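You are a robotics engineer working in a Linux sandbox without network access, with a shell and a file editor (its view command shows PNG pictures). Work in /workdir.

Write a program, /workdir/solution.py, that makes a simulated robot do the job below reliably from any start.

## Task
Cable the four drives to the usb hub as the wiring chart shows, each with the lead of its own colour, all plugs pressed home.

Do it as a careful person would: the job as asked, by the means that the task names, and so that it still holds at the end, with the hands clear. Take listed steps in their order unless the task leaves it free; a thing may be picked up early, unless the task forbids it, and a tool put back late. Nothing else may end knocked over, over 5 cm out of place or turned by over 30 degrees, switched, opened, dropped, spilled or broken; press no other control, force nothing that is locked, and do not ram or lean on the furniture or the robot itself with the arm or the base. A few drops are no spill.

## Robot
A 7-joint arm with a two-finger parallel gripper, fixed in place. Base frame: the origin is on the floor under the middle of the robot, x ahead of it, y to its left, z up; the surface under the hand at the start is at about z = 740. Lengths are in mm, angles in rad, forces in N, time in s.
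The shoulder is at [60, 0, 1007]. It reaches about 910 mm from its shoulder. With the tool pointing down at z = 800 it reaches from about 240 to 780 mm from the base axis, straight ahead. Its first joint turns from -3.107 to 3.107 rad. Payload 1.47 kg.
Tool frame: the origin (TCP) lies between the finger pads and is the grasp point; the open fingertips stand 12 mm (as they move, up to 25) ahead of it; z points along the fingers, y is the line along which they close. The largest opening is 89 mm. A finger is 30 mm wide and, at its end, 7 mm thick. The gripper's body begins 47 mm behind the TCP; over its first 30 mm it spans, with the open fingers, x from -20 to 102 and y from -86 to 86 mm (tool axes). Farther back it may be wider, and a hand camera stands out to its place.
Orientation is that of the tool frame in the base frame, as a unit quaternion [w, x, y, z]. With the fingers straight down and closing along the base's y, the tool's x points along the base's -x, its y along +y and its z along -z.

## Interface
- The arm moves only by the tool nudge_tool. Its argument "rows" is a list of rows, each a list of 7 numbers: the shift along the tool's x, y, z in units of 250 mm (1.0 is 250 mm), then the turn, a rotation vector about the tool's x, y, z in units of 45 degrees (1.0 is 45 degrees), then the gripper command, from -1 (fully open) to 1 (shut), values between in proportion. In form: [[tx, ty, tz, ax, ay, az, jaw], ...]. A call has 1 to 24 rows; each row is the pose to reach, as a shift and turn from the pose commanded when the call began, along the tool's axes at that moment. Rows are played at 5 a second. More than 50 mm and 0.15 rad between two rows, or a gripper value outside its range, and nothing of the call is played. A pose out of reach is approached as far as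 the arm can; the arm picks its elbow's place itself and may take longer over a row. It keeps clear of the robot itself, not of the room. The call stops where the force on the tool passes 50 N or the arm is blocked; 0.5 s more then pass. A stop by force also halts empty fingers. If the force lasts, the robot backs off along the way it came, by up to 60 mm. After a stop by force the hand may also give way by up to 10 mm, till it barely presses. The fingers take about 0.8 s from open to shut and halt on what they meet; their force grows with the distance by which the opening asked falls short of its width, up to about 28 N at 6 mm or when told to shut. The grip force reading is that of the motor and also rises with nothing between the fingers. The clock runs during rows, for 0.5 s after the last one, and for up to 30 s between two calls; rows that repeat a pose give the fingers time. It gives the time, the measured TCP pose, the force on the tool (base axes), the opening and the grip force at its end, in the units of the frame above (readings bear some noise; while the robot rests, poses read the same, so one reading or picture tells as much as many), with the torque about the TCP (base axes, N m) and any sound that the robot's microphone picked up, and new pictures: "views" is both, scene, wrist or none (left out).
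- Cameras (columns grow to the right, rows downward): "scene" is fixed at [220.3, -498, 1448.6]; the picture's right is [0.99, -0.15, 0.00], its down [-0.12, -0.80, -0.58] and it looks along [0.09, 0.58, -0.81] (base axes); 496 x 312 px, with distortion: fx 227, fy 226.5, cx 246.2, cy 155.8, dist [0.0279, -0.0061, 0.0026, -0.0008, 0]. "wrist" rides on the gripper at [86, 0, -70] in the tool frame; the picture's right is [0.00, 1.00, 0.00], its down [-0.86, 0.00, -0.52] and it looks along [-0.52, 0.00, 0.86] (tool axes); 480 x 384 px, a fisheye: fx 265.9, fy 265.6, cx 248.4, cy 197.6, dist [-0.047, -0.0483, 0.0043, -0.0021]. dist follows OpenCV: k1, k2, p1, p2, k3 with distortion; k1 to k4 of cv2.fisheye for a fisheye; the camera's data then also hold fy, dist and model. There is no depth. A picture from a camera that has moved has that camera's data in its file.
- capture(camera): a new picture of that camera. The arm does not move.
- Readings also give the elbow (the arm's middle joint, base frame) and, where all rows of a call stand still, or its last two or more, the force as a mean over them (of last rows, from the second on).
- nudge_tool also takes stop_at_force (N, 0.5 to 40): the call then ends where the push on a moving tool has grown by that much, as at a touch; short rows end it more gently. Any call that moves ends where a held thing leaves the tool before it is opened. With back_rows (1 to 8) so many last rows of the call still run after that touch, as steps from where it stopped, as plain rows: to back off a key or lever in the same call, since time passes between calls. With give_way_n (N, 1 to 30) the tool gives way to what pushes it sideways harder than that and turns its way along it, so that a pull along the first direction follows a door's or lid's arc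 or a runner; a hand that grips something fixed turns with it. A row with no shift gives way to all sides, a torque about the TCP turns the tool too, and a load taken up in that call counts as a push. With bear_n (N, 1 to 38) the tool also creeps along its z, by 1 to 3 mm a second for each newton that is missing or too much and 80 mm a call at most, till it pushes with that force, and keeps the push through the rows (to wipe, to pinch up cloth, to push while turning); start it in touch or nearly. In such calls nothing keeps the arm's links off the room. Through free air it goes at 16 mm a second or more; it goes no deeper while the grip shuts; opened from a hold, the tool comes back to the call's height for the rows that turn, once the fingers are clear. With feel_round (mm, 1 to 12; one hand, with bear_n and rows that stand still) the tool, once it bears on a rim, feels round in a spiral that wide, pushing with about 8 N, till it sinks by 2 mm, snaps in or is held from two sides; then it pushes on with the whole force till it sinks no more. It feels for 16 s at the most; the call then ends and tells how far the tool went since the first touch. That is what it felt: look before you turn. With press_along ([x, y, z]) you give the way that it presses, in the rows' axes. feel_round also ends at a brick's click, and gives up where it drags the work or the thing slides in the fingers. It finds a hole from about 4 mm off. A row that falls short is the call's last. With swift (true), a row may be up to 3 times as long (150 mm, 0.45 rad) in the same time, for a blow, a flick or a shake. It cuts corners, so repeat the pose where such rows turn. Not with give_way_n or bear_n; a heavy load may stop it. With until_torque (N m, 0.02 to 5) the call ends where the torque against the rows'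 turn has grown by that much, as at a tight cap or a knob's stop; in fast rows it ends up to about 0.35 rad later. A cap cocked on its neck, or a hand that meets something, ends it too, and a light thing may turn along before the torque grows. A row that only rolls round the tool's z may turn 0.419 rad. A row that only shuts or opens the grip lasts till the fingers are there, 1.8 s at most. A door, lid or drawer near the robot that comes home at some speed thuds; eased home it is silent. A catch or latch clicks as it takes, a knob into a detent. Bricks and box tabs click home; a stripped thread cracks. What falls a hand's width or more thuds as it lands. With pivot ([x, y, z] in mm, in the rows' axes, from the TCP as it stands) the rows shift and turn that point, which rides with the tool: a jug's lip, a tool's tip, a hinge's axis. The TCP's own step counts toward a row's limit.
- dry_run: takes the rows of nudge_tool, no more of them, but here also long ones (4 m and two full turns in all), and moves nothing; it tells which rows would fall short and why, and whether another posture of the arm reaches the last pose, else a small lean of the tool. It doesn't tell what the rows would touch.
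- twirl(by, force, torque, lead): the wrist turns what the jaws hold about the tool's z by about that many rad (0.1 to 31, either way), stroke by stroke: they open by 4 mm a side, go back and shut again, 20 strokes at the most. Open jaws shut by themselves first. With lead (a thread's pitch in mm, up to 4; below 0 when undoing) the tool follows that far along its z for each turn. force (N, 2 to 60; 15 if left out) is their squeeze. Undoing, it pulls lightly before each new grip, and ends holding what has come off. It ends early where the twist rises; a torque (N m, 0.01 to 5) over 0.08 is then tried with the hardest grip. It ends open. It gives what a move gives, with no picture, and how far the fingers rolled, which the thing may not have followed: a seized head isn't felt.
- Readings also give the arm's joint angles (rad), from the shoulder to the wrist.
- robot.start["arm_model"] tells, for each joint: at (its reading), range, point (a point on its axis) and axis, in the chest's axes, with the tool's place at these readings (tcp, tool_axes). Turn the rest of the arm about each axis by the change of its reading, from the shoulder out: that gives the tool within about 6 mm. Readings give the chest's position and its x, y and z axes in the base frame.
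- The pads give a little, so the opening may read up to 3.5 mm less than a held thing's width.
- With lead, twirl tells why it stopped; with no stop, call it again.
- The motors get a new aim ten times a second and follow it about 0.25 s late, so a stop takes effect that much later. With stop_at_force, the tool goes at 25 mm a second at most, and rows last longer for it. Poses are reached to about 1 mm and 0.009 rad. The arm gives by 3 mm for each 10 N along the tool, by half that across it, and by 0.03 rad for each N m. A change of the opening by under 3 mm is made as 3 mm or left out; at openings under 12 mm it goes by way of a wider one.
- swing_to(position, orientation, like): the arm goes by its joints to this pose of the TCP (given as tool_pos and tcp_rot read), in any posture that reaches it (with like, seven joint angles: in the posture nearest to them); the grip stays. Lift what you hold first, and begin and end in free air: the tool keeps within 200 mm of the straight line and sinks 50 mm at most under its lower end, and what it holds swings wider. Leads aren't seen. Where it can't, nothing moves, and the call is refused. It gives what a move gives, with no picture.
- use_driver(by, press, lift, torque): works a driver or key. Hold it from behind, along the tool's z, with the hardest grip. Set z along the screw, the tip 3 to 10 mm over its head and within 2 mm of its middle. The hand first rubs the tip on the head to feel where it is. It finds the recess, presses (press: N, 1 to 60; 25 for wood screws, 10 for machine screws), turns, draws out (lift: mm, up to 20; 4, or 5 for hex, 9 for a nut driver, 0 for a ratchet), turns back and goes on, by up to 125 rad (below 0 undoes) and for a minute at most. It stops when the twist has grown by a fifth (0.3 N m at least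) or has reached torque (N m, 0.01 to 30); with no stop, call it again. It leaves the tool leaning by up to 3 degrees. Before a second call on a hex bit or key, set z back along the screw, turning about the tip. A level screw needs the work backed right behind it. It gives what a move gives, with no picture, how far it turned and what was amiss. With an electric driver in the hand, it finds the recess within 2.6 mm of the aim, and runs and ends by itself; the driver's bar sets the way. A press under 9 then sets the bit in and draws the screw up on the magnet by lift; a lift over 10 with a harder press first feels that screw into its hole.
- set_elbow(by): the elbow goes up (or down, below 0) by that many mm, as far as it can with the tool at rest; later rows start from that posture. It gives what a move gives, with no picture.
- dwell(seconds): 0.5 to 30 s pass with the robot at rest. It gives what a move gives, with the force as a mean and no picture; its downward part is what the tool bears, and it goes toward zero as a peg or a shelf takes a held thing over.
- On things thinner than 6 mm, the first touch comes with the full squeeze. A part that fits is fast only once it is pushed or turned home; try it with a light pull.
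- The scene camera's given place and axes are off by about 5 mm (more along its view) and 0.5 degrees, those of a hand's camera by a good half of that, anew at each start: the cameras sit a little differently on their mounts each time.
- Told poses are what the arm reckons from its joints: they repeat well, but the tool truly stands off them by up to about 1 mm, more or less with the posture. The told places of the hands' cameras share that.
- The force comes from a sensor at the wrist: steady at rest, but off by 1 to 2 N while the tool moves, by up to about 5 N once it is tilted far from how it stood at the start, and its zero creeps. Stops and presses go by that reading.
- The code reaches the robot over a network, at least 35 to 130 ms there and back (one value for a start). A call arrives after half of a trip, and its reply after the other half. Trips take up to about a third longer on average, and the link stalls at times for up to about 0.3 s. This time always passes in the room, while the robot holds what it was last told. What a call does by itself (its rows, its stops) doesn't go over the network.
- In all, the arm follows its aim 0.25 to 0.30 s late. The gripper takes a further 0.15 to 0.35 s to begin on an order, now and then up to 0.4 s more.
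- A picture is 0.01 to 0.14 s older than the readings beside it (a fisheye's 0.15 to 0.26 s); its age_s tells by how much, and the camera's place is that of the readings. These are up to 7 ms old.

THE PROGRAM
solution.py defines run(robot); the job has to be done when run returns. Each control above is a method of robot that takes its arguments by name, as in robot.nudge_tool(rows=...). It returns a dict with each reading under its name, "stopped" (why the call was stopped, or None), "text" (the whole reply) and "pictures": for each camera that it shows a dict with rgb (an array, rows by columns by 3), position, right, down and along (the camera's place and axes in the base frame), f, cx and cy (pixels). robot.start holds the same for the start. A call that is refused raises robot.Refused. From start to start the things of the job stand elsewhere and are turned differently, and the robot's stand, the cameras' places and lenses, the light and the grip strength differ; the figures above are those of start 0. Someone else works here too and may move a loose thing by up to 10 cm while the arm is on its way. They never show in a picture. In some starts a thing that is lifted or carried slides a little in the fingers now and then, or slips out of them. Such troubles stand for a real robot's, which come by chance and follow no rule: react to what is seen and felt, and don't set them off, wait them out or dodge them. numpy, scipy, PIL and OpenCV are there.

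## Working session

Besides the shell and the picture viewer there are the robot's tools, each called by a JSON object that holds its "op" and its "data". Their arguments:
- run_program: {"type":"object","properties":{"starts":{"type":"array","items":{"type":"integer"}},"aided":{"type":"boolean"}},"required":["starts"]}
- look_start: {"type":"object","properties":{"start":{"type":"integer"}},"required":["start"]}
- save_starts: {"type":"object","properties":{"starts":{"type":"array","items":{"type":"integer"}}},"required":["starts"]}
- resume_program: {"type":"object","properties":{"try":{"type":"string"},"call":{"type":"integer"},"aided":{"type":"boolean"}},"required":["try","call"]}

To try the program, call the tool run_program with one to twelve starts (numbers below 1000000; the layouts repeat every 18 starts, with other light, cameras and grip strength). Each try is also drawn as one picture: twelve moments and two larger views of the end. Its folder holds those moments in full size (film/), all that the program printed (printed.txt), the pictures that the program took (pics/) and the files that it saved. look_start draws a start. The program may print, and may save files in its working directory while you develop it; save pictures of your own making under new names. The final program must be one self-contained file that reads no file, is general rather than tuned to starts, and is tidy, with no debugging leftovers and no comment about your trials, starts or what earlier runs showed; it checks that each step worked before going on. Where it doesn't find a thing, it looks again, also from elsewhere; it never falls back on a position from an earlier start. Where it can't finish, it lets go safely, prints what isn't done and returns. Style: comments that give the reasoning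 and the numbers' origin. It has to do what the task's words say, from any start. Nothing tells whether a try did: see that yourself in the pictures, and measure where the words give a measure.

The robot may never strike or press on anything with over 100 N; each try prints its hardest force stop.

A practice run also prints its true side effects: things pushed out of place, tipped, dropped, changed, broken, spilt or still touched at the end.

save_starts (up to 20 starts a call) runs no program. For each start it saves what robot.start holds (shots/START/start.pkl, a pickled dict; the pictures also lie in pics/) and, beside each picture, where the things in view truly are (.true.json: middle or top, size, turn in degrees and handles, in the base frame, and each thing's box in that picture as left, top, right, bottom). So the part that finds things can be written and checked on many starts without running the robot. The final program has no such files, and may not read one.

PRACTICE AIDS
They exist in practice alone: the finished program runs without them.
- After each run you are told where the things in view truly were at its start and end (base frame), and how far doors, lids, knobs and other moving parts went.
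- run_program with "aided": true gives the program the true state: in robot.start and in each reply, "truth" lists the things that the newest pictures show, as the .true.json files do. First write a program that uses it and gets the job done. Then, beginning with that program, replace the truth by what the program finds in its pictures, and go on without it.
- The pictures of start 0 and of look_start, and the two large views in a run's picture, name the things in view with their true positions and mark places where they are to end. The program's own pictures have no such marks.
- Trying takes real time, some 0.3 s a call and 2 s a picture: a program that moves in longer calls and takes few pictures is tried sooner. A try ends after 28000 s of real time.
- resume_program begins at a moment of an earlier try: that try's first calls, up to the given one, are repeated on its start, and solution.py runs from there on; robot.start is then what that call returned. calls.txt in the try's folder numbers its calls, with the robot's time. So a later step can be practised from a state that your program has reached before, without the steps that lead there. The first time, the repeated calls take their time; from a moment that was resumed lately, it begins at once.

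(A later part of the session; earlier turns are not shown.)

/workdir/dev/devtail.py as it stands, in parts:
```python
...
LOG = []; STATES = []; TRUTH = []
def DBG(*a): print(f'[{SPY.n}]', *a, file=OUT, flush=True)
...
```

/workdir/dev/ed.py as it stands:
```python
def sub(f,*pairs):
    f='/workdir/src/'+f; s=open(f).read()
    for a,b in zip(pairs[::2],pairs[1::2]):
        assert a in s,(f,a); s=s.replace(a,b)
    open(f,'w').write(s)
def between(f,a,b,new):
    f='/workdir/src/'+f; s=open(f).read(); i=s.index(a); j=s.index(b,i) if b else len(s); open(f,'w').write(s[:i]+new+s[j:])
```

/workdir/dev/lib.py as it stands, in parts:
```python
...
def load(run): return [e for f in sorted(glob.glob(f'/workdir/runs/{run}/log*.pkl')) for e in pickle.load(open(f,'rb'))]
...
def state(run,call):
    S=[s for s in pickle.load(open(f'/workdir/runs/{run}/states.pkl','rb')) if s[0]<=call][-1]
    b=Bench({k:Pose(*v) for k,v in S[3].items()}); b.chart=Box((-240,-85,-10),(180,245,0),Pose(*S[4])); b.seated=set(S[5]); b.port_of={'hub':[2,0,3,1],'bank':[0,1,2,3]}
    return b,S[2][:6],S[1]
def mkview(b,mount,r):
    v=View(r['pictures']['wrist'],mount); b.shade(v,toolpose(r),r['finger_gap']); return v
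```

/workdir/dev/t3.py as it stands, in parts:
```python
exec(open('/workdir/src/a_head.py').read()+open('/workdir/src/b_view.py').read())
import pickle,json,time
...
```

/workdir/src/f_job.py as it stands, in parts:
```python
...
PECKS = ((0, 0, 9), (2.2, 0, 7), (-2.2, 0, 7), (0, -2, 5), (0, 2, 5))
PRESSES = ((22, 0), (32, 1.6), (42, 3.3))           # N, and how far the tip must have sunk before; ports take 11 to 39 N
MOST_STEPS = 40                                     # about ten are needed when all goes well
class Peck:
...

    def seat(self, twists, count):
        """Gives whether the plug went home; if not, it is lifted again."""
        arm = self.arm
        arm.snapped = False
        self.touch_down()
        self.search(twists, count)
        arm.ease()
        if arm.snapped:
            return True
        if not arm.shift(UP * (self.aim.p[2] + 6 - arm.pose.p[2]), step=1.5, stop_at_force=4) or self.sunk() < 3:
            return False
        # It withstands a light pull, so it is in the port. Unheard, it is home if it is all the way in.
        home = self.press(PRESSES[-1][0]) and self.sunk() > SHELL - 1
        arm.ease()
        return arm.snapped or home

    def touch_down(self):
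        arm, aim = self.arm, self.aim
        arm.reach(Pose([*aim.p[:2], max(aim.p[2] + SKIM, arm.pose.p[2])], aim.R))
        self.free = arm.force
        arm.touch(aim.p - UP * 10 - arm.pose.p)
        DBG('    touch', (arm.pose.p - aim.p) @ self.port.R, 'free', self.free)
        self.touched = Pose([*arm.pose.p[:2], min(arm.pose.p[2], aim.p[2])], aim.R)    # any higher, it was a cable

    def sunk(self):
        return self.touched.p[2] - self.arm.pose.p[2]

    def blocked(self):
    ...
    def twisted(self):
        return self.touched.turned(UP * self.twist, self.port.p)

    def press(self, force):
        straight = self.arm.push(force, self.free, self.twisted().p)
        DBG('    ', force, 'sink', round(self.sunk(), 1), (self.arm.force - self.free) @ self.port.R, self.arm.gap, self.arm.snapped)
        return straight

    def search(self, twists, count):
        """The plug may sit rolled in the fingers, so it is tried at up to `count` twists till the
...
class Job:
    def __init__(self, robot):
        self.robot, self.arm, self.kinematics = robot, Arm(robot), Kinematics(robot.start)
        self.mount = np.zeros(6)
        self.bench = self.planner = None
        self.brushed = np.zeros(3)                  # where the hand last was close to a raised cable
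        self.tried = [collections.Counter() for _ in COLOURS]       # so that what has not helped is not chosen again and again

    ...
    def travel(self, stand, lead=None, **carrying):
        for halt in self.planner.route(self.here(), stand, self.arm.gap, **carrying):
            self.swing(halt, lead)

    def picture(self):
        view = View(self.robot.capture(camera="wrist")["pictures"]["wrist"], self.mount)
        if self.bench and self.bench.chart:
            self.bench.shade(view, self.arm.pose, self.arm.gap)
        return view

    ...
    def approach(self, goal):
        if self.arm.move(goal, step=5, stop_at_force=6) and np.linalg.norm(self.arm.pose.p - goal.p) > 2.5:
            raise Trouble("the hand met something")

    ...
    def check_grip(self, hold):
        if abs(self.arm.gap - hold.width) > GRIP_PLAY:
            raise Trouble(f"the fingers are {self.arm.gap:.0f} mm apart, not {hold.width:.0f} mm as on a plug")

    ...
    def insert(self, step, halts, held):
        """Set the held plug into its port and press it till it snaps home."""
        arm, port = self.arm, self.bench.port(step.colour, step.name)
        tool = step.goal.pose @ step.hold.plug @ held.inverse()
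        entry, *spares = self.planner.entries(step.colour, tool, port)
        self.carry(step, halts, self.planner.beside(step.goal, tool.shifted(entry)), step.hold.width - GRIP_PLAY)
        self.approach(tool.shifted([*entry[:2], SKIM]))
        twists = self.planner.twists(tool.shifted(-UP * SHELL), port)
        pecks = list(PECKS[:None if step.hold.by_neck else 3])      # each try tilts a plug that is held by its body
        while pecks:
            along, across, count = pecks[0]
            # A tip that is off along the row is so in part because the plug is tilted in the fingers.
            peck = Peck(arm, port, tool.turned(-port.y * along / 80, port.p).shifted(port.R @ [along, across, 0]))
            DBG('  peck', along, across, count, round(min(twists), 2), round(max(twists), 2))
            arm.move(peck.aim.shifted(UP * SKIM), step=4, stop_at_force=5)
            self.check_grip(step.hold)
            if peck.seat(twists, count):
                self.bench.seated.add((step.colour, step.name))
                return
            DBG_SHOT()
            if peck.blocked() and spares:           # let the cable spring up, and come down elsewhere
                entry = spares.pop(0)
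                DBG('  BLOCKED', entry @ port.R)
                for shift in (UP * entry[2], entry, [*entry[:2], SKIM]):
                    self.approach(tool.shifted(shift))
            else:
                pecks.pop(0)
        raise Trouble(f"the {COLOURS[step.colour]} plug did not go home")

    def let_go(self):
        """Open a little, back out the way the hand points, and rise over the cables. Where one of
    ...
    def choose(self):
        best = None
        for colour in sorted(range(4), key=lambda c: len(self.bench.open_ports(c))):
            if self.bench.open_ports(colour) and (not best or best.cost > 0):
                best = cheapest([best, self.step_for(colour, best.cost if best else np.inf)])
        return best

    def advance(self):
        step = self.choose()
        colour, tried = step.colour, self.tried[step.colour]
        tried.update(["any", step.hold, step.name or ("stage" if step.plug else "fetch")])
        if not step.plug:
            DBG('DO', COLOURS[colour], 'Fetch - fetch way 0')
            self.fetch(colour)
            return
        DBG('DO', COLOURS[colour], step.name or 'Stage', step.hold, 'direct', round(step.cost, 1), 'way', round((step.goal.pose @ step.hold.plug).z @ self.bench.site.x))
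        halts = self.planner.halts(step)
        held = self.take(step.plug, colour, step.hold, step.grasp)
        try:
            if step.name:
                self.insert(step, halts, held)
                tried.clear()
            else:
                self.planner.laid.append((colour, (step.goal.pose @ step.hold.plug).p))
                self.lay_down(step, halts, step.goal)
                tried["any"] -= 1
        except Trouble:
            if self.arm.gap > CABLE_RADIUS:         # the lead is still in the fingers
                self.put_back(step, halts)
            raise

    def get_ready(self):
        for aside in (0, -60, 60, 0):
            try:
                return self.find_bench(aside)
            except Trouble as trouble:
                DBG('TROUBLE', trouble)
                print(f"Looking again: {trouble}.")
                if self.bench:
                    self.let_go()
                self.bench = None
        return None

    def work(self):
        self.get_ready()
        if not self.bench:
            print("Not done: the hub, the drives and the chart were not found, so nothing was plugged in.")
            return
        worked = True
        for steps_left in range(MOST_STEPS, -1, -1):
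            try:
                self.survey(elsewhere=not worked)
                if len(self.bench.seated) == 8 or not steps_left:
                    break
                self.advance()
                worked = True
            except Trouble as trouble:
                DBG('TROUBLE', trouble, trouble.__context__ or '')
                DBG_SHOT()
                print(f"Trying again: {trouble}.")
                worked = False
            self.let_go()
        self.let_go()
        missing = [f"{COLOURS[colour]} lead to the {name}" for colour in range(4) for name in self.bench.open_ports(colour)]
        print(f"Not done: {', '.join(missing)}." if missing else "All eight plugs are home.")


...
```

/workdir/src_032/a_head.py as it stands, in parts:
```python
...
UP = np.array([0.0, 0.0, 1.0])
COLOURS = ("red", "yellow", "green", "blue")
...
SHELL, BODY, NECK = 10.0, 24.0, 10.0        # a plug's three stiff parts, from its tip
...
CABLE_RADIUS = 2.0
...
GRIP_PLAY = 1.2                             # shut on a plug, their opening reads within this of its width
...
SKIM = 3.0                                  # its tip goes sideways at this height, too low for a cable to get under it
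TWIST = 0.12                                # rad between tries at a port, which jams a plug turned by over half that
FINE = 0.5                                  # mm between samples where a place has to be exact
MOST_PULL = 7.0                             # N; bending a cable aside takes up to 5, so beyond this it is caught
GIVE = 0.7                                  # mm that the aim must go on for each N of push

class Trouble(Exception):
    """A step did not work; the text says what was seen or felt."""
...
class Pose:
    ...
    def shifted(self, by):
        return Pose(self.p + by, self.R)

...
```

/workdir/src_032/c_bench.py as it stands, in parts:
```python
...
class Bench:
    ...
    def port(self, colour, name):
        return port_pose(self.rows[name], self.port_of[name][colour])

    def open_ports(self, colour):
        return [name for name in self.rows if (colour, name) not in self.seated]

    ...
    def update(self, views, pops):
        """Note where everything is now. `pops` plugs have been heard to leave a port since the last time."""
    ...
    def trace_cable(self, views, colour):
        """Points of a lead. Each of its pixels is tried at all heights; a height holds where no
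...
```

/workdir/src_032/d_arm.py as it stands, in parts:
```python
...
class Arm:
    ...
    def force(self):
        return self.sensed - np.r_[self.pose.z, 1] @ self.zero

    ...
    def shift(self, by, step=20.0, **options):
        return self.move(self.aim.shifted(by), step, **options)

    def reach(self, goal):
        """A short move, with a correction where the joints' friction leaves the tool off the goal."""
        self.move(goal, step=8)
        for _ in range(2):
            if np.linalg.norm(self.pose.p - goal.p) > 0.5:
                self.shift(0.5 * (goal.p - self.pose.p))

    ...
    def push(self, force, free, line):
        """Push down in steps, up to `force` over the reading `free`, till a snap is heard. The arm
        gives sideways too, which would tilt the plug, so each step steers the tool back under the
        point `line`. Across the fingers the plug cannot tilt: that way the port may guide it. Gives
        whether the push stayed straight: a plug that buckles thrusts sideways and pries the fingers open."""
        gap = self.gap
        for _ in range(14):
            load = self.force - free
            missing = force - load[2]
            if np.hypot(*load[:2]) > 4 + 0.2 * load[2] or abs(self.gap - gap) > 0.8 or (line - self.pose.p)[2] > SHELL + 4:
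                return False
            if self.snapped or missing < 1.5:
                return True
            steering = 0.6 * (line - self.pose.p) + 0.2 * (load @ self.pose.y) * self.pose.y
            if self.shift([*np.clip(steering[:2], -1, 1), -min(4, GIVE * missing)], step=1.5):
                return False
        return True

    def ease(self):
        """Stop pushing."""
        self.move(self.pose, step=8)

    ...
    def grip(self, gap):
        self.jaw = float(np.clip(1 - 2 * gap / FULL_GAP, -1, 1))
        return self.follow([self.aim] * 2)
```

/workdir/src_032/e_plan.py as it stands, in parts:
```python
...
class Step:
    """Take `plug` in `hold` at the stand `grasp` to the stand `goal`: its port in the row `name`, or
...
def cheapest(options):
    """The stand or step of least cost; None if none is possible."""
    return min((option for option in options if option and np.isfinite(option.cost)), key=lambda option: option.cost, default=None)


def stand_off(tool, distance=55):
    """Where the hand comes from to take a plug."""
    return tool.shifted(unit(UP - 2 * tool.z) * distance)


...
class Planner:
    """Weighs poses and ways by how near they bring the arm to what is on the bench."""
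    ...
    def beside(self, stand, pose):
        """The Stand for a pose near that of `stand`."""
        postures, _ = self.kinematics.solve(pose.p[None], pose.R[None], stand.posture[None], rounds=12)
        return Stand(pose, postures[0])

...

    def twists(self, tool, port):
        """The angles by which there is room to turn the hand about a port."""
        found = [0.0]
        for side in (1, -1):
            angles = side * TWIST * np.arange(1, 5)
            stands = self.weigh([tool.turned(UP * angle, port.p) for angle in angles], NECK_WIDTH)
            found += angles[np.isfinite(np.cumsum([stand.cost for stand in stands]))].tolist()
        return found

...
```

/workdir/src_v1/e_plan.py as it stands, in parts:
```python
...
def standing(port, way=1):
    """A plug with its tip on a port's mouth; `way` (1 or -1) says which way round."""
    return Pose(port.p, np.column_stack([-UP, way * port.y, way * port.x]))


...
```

View /workdir/v/m.png

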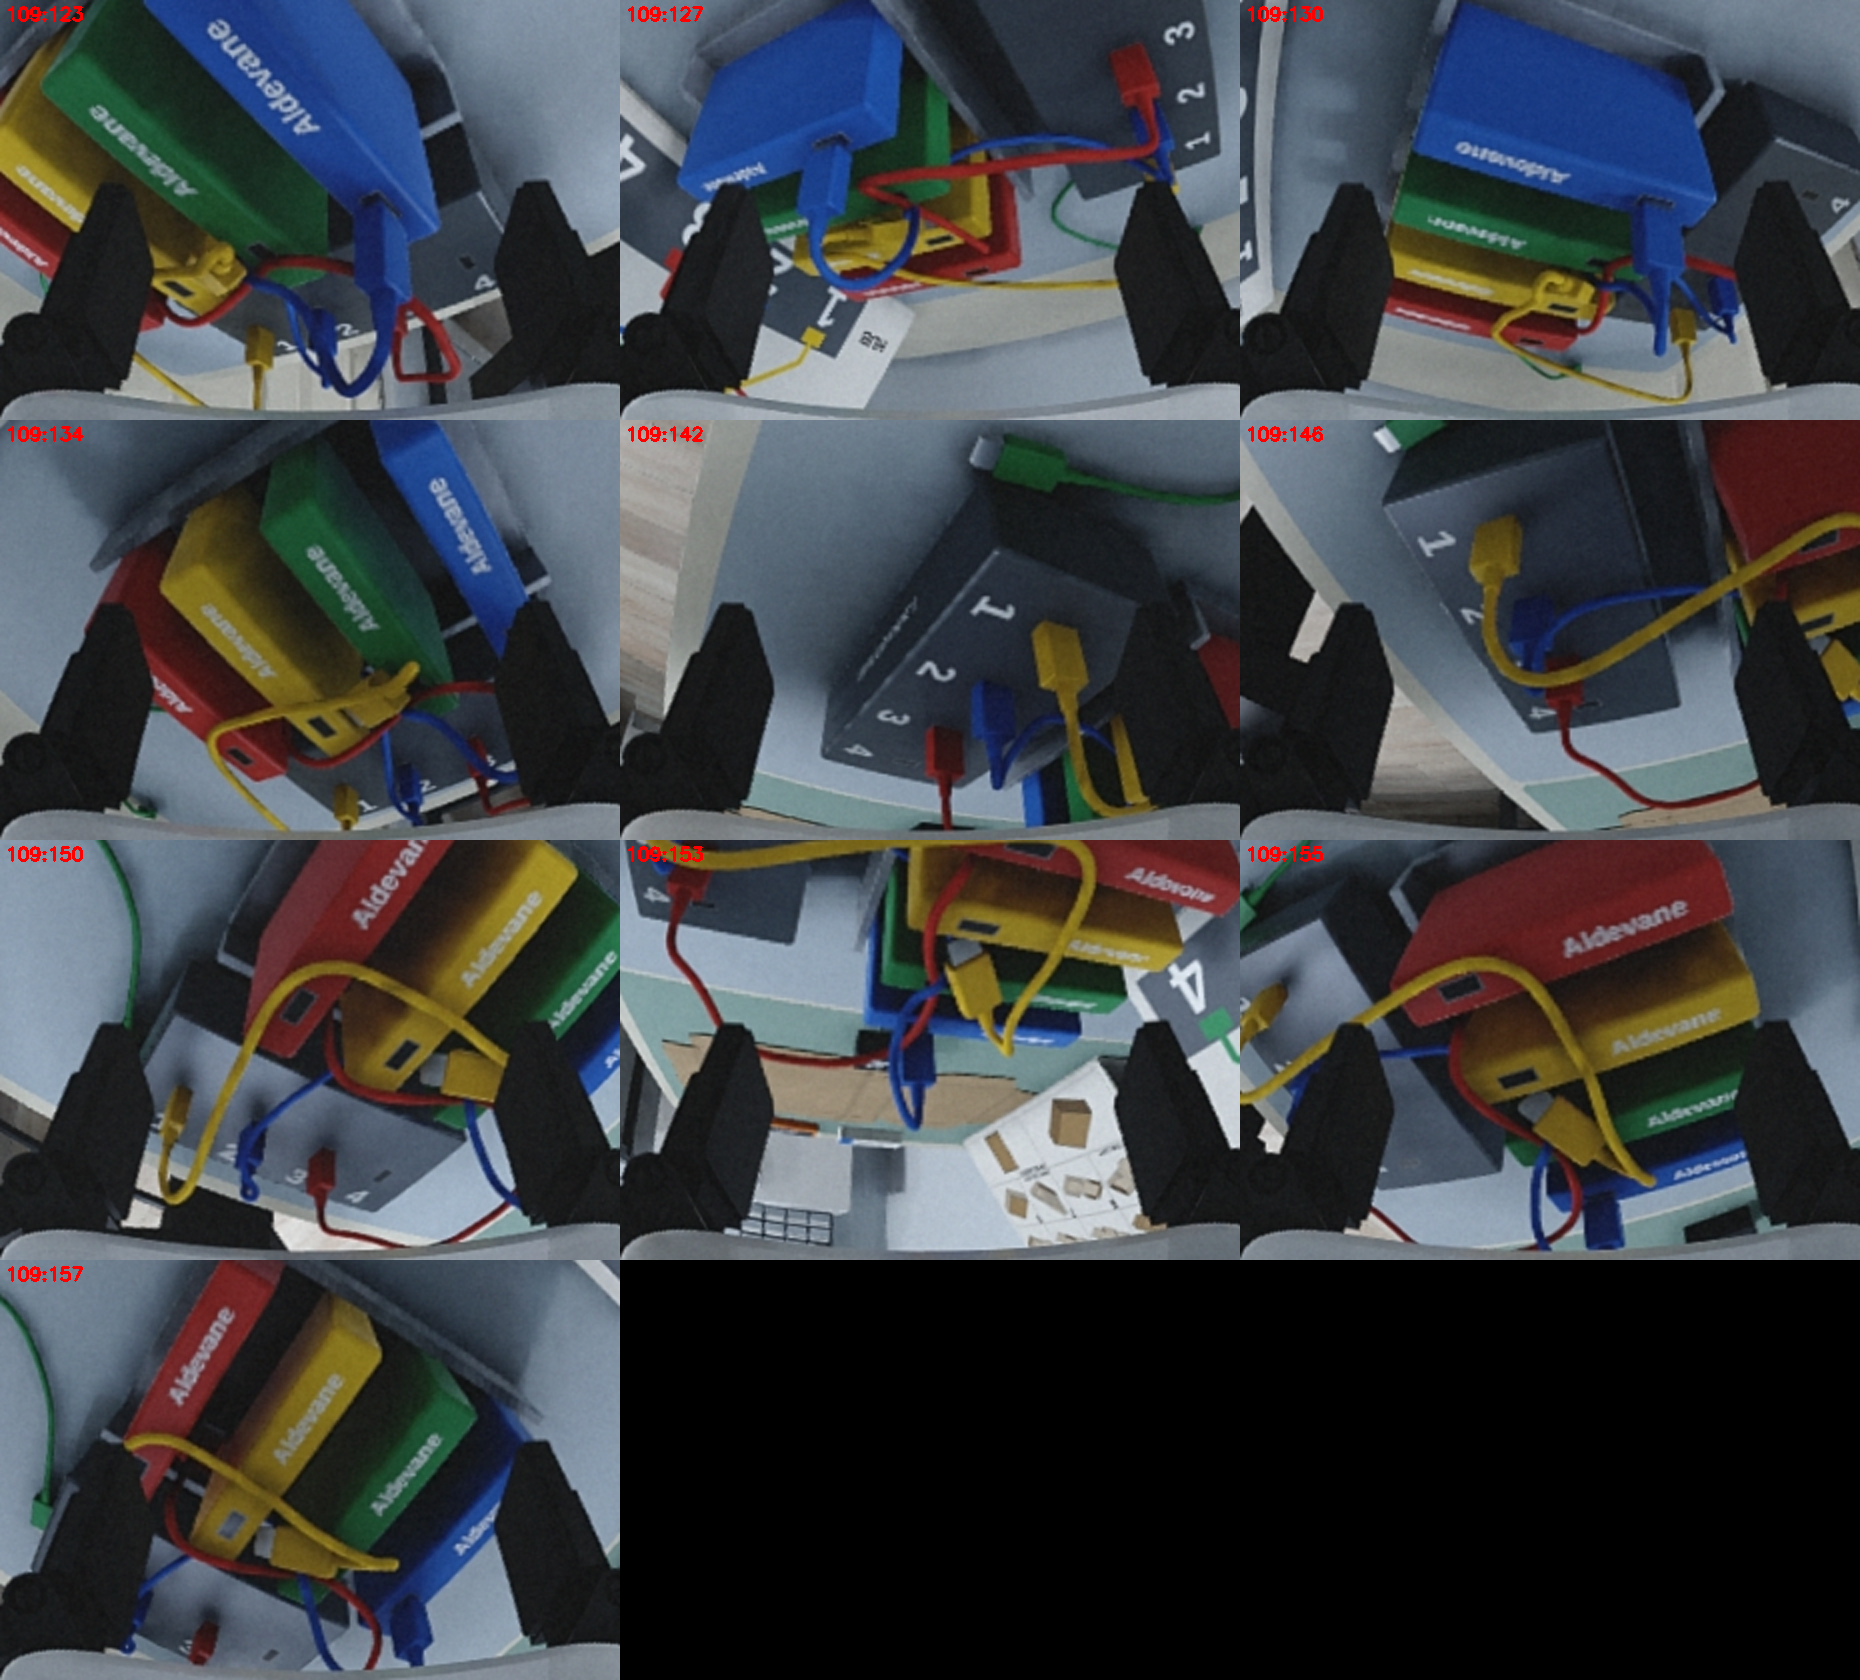

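```bash
cd /workdir && cp src_032/f_job.py src/f_job.py && python3 - <<'E'
import sys; sys.path.insert(0,'dev')
from ed import *
sub('a_head.py','''GIVE = 0.7 ''','''FULL_PUSH = 42.0                            # N; ports take 11 to 39, and the robot stops at 50
GIVE = 0.7 ''')
sub('d_arm.py','''        point `line`. Across the fingers the plug cannot tilt: that way the port may guide it. Gives
        whether the push stayed straight: a plug that buckles thrusts sideways and pries the fingers open."""''',
'''        point `line`. Across the fingers the plug cannot tilt: that way the port may guide it. Gives
        whether the push stayed straight: a plug that buckles thrusts sideways, pries the fingers
        open, or lets them sink farther under that point than a port is deep."""''',
'(line - self.pose.p)[2] > SHELL + 4:','(line - self.pose.p)[2] > MOST_SINK:')
sub('a_head.py','''TWIST = 0.12 ''','''MOST_SINK = SHELL + 1.5                     # a plug that is still straight in the fingers has snapped in by then
TWIST = 0.12 ''')
sub('f_job.py','''PRESSES = ((22, 0), (32, 1.6), (42, 3.3))           # N, and how far the tip must have sunk before; ports take 11 to 39 N''',
'''PRESSES = ((22, 0), (32, 1.6), (FULL_PUSH, 3.3))    # N, and how far the tip must have sunk before''')
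between('f_job.py','''    def seat(self, twists, count):''','''    def touch_down(self):''','''    def seat(self, twists, count):
        """Gives whether the plug is now in the port; if not, it is lifted again."""
        arm = self.arm
        arm.snapped = False
        self.touch_down()
        folded = self.sunk(self.aim) > SHELL / 2    # a straight plug meets the rim or the port's springs sooner
        if not folded:
            self.search(twists, count)
            folded = self.sunk(self.aim) > MOST_SINK
        inside = arm.snapped
        if inside:                                  # the snap comes up to 2 mm before the end
            arm.snapped = False
            arm.push(min((arm.force - self.free)[2] + 10, FULL_PUSH), self.free, arm.pose.p)
            DBG('     after', round(self.sunk(), 1), (arm.force - self.free) @ self.port.R, arm.gap)
        else:                                       # part way in, it withstands a light pull
            arm.ease()
            inside = arm.shift(UP * (self.sunk(self.aim) + 6), step=1.5, stop_at_force=4) and self.sunk() > 3
            if inside: DBG('     UNHEARD', round(self.sunk(), 1))
        arm.ease()
        if folded and not inside:
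            raise Trouble("the plug has tipped over in the fingers")
        return inside

''')
sub('f_job.py','''    def sunk(self):
        return self.touched.p[2] - self.arm.pose.p[2]
''','''    def sunk(self, since=None):
        return (since or self.touched).p[2] - self.arm.pose.p[2]
''','''self.arm.push(force, self.free, self.twisted().p)''','''self.arm.push(force, self.free, np.r_[self.twisted().p[:2], self.aim.p[2]])''',
'''        """Set the held plug into its port and press it till it snaps home."""''','''        """Set the held plug into its port and press it in."""''',
'''plug did not go home")
''','''plug did not go in")

    def press_home(self, step):
        """Take a plug that is in its port by the neck, and push it down with the full force. Only
        friction holds it there, so it may have stuck short or been drawn up a little since; that
        makes no sound and hardly shows in a picture."""
        arm, hold = self.arm, step.hold
        arm.grip(hold.opening)
        self.travel(self.planner.beside(step.grasp, stand_off(step.grasp.pose)))
        for rise in (2, 6):                         # a plug that stands high is at first caught by its body
            self.approach(step.grasp.pose.shifted(UP * rise))
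            arm.reach(step.grasp.pose.shifted(UP * rise))
            free = arm.force
            arm.grip(0)
            DBG('    press grip', rise, arm.gap, free, arm.force)
            if arm.gap < hold.width + GRIP_PLAY:
                break
            arm.grip(hold.opening)
        self.bench.strays += arm.gap < CABLE_RADIUS
        self.check_grip(hold)
        straight = arm.push(FULL_PUSH, free, arm.pose.p) or arm.push(FULL_PUSH, free, arm.pose.p)   # the grip may settle once
        rise = arm.pose.p[2] - step.grasp.pose.p[2]
        DBG('    pressed', straight, round(rise, 1), arm.force - free, arm.gap)
        arm.ease()
        if not straight or not -5 < rise < 2:
            raise Trouble(f"the {COLOURS[step.colour]} plug was not felt to be home")
''',
'''        self.tried = [collections''','''        self.pressed = set()                        # the seats that have been pressed home since a lead was last handled
        self.tried = [collections''',
'''        step = self.choose()
''','''        step = self.choose()
        self.pressed.clear()
''',
'''    def get_ready(self):''','''    def presses(self):
        """The steps for the seats that are still to be pressed, three times at most. The most awkward
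        come first, as they are the likeliest to disturb the others."""
        steps = [self.planner.pressing(colour, name, self.tried[colour]) for colour, name in sorted(self.bench.seated - self.pressed)
                 if self.tried[colour]["press", name] < 3]
        return sorted(filter(None, steps), key=lambda step: -step.cost)

    def press_all(self):
        for step in self.presses():
            self.tried[step.colour].update([("press", step.name), step.hold])
            DBG('DO', COLOURS[step.colour], 'Press' + step.name, step.hold, step.name, round(step.cost, 1))
            self.press_home(step)
            self.pressed.add((step.colour, step.name))
            self.let_go()
            DBG_HEIGHTS()

    def get_ready(self):''',
'''                if len(self.bench.seated) == 8 or not steps_left:
                    break
                self.advance()
''','''                if not steps_left or len(self.bench.seated) == 8 and not self.presses():
                    break
                if len(self.bench.seated) == 8:
                    DBG_HEIGHTS()
                    self.press_all()
                else:
                    self.advance()
''',
'''        missing = [f"{COLOURS[colour]} lead to the {name}" for colour in range(4) for name in self.bench.open_ports(colour)]
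''','''        missing = [f"{COLOURS[colour]} lead to the {name}" for colour in range(4) for name in self.bench.open_ports(colour)]
        missing += [f"last push on the {COLOURS[colour]} plug in the {name}" for colour, name in sorted(self.bench.seated - self.pressed)]
''')
sub('e_plan.py','''    def twists(self, tool, port):''','''    def pressing(self, colour, name, tried):
        """The best Step that takes a plug by the neck as it stands in its port, or None."""
        grasps = self.grasps(standing(self.bench.port(colour, name)).shifted(-UP * SHELL), colour)
        return cheapest(Step(hold.cost + stand.cost + 1.5 * tried[hold], colour, hold=hold, grasp=stand, name=name)
                        for hold, stand in grasps.items() if hold.by_neck)

    def twists(self, tool, port):''')
E
cat >> dev/devtail.py <<'E'
def DBG_HEIGHTS():
    if 'truth' not in SPY.start: return
    T = SPY.capture(camera='scene').get('truth') or []; LOG.pop()
    T += SPY.capture(camera='wrist').get('truth') or []
    H = {t['name'][0] + 'hb'[int(t['centre'][2] > 825)]: f"{t['centre'][2] - (843 if t['centre'][2] > 825 else 801):.0f}/{t['tilt']}" for t in T if 'usb plug' in t['name']}
    DBG('    HEIGHTS', ' '.join(f'{k}{H[k]}' for k in sorted(H, key=lambda k: k[::-1])), [t['centre'][:2] for t in T if t['name'] == 'usb hub'][:1])
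E
cat dev/fake.py | head -60; dev/build.sh
```

```text
# smoke test: replays a survey, then runs advance() against a kinematic dummy
exec(open('/workdir/dev/lib.py').read())
for spec in sys.argv[1:]:
    run_,call=spec.split(':'); call=int(call); L=load(run_); b,mount,k=state(run_,call); VERB=False
    V=[mkview(b,mount,r) for n,r in L[k-6:k]]; b.note_prints(V); b.update(V,0); VERB=True
    class R: start=pickle.load(open(f'runs/{run_}/start.pkl','rb'))
    j=Job(R); j.bench=b; j.planner=Planner(j.kinematics,b); t=time.time(); s=j.choose()
    print('=>',spec,COLOURS[s.colour],s.name,s.hold,round(s.cost,1),None if s.away is None else s.away@b.site.R,round(time.time()-t,1))
    try:
        if s.plug:
            for h in [s.grasp]+j.planner.halts(s)+[s.goal]: print('   ',b.site.local(h.pose.p).round(),h.posture,round(h.cost,1))
        else: j.planner.fetching(s.colour)
    except Trouble as e: print(e)
    if s.name: t=time.time(); j.planner.entries(s.colour,s.goal.pose,b.port(s.colour,s.name)); print(round(time.time()-t,1))
2121 solution.py
```

```bash
cd /workdir && export OMP_NUM_THREADS=1; cat > dev/t36.py <<'E'
exec(open('/workdir/dev/lib.py').read())
for f in sorted(glob.glob('runs/'+sys.argv[1])):
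    run_=f.split('/')[-1]; L=load(run_); b,mount,k=state(run_,99999); b.port_of=pickle.load(open(f+'/states.pkl','rb'))[-1][6]
    V=[mkview(b,mount,r) for n,r in L[k-6:k]]; b.cables=[b.trace_cable(V,c) for c in range(4)]
    class R: start=pickle.load(open(f'runs/{run_}/start.pkl','rb'))
    j=Job(R); j.bench=b; j.planner=Planner(j.kinematics,b); t=time.time(); S=j.presses()
    print(run_,round(time.time()-t,1),' '.join(f'{COLOURS[s.colour][0]}{s.name[0]}:{s.hold}:{s.cost:.1f}' for s in S))
E
python3 dev/t36.py '032*' & python3 dev/t36.py '031*'; wait
```

```text
031_start18 1.1 rb:N45/21a2:4.6 rh:N68/8a2:4.3 yb:N58/4a3:2.4 gb:N45/21a3:1.7 gh:N22/15a0:1.6 bb:N58/4a0:1.1 yh:N58/4a2:1.0 bh:N68/8a2:0.9
031_start19 1.1 rb:N60/24a1:7.1 yb:N60/24a0:4.8 gb:N68/8a1:3.6 bh:N68/8a1:2.2 yh:N58/4a2:1.0 gh:N68/8a0:0.9 bb:N68/8a0:0.9 rh:N60/24a2:0.8
031_start23 1.2 yb:N60/24a0:4.8 rb:N38/20a2:3.3 gb:N30/18a0:2.0 gh:N52/4a0:1.2 rh:N68/8a2:0.9 bh:N45/21a2:0.7 yh:N30/18a2:0.7 bb:N45/21a0:0.6
031_start24 1.2 gb:N45/21a0:4.6 yb:N45/21a2:4.5 rh:N58/4a1:3.9 rb:N58/4a1:2.6 gh:N68/8a0:1.0 bb:N68/8a0:0.9 bh:N68/8a2:0.9 yh:N30/18a2:0.7
031_start26 1.1 rb:N58/4a1:4.4 gb:N58/4a1:4.0 yb:N68/8a1:2.9 gh:N45/4a0:1.6 yh:N58/4a2:1.0 bb:N15/12a0:1.0 bh:N68/8a2:0.9 rh:N60/24a2:0.8
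031_start29 1.1 rh:N60/24a0:1.9 gh:N15/12a0:1.8 gb:N68/8a2:1.5 yb:N68/8a0:1.4 bb:N30/18a0:0.8 bh:N30/18a2:0.6 rb:N45/21a2:0.5 yh:N45/21a2:0.4
031_start30 1.1 yb:N38/20a2:4.8 rb:N58/4a1:4.2 gb:N30/18a0:2.0 rh:N45/21a0:1.5 yh:N52/4a2:1.2 bh:N68/8a2:0.9 gh:N30/18a0:0.7 bb:N45/21a0:0.6
031_start32 1.1 rb:N45/21a2:4.6 yb:N58/4a3:2.4 yh:N15/12a2:1.4 gb:N45/21a3:1.4 gh:N45/4a0:1.4 rh:N45/21a0:1.1 bb:N45/21a0:0.8 bh:N45/21a2:0.8
031_start33 1.2 gb:N58/8a0:4.5 yb:N45/21a0:3.0 bh:N58/8a2:2.5 rb:N52/4a2:1.7 yh:N58/4a2:1.0 bb:N60/24a0:0.9 rh:N60/24a2:0.8 gh:N38/20a0:0.7
031_start34 1.2 yb:N60/24a2:4.8 bh:N58/8a2:3.8 rb:N58/4a3:2.7 yh:N68/8a0:2.3 rh:N45/21a0:1.8 bb:N58/8a0:1.6 gb:N68/8a2:1.4 gh:N60/24a2:1.4
031_start40 1.1 rb:N68/8a1:3.7 yb:N58/4a3:2.7 gb:N58/4a3:2.4 bb:N58/4a3:2.4 rh:N15/12a0:2.2 bh:N45/21a2:1.7 gh:N15/12a0:1.5 yh:N45/4a2:1.5
031_start43 1.1 rb:N45/21a2:4.7 rh:N68/8a0:4.6 gb:N52/4a0:3.9 yb:N58/4a3:3.1 bh:N68/8a0:2.2 yh:N22/15a2:0.7 gh:N38/20a0:0.7 bb:N45/21a0:0.6
032_start109 1.1 rb:N60/24a1:5.4 bb:N58/8a1:3.7 gh:N45/4a0:1.8 gb:N68/8a2:1.1 yh:N58/4a2:1.0 yb:N60/24a0:0.8 rh:N60/24a2:0.7 bh:N45/21a2:0.6
032_start110 1.2 rb:N60/24a2:4.7 rh:N58/8a1:4.6 bh:N58/8a2:2.2 yb:N68/8a0:1.7 bb:N45/4a0:1.5 yh:N58/4a2:1.0 gb:N60/24a0:0.8 gh:N45/21a0:0.7
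032_start111 1.1 rb:N48/8a2:4.1 gb:N60/24a2:1.5 yb:N68/8a0:1.0 rh:N45/21a2:0.9 bb:N30/18a0:0.8 bh:N60/24a2:0.8 yh:N30/18a2:0.6 gh:N45/21a0:0.6
032_start112 1.1 bb:N58/4a3:3.6 yb:N52/4a0:2.8 rb:N68/8a1:2.8 yh:N68/8a0:2.1 rh:N52/4a0:1.8 gh:N68/8a2:1.5 bh:N58/4a2:1.0 gb:N68/8a2:0.9
032_start114 1.1 rh:N68/8a2:2.9 bh:N58/8a2:1.2 bb:N58/4a0:1.1 yb:N68/8a0:1.0 rb:N68/8a2:0.9 yh:N22/15a2:0.8 gb:N45/21a0:0.7 gh:N45/21a0:0.6
032_start116 1.1 rb:N68/8a2:5.6 rh:N68/8a1:2.3 yb:N68/8a0:1.4 bh:N68/8a2:1.0 yh:N30/18a2:0.9 gh:N45/21a0:0.6 gb:N45/21a0:0.6 bb:N45/21a0:0.6
032_start117 1.2 rh:N60/24a0:5.1 rb:N45/21a2:4.6 yb:N68/8a0:1.5 bb:N45/4a0:1.5 yh:N52/4a2:1.1 gb:N60/24a0:0.8 gh:N38/20a0:0.7 bh:N45/21a2:0.5
032_start118 1.1 yb:N58/4a3:3.4 rh:N58/8a1:3.4 bh:N45/4a2:2.2 gb:N68/8a3:2.1 gh:N58/8a0:1.9 yh:N45/4a2:1.6 rb:N58/4a2:1.5 bb:N45/21a0:0.6
032_start120 1.1 rb:N45/21a2:4.6 yh:N22/15a2:1.0 gh:N60/24a2:1.0 rh:N60/24a0:0.9 gb:N68/8a2:0.9 yb:N68/8a0:0.9 bb:N38/20a0:0.7 bh:N45/21a2:0.6
032_start121 1.1 gh:N30/18a0:4.7 bb:N45/21a0:4.6 gb:N58/4a3:2.4 rb:N68/8a0:1.1 yh:N58/4a2:1.0 rh:N30/18a0:0.9 yb:N60/24a2:0.9 bh:N38/20a2:0.8
032_start124 1.2 yb:N60/24a2:4.8 rb:N45/21a2:4.5 bh:N68/8a2:2.4 rh:N45/21a0:1.8 bb:N45/21a3:1.5 gb:N58/4a2:1.4 gh:N60/24a2:1.2 yh:N58/4a2:1.0
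032_start125 1.1 gb:N45/21a0:4.7 rb:N60/24a2:3.5 yb:N68/8a0:1.3 yh:N58/4a2:1.0 rh:N38/20a0:0.7 gh:N45/21a0:0.6 bb:N45/21a0:0.6 bh:N45/21a2:0.5
```

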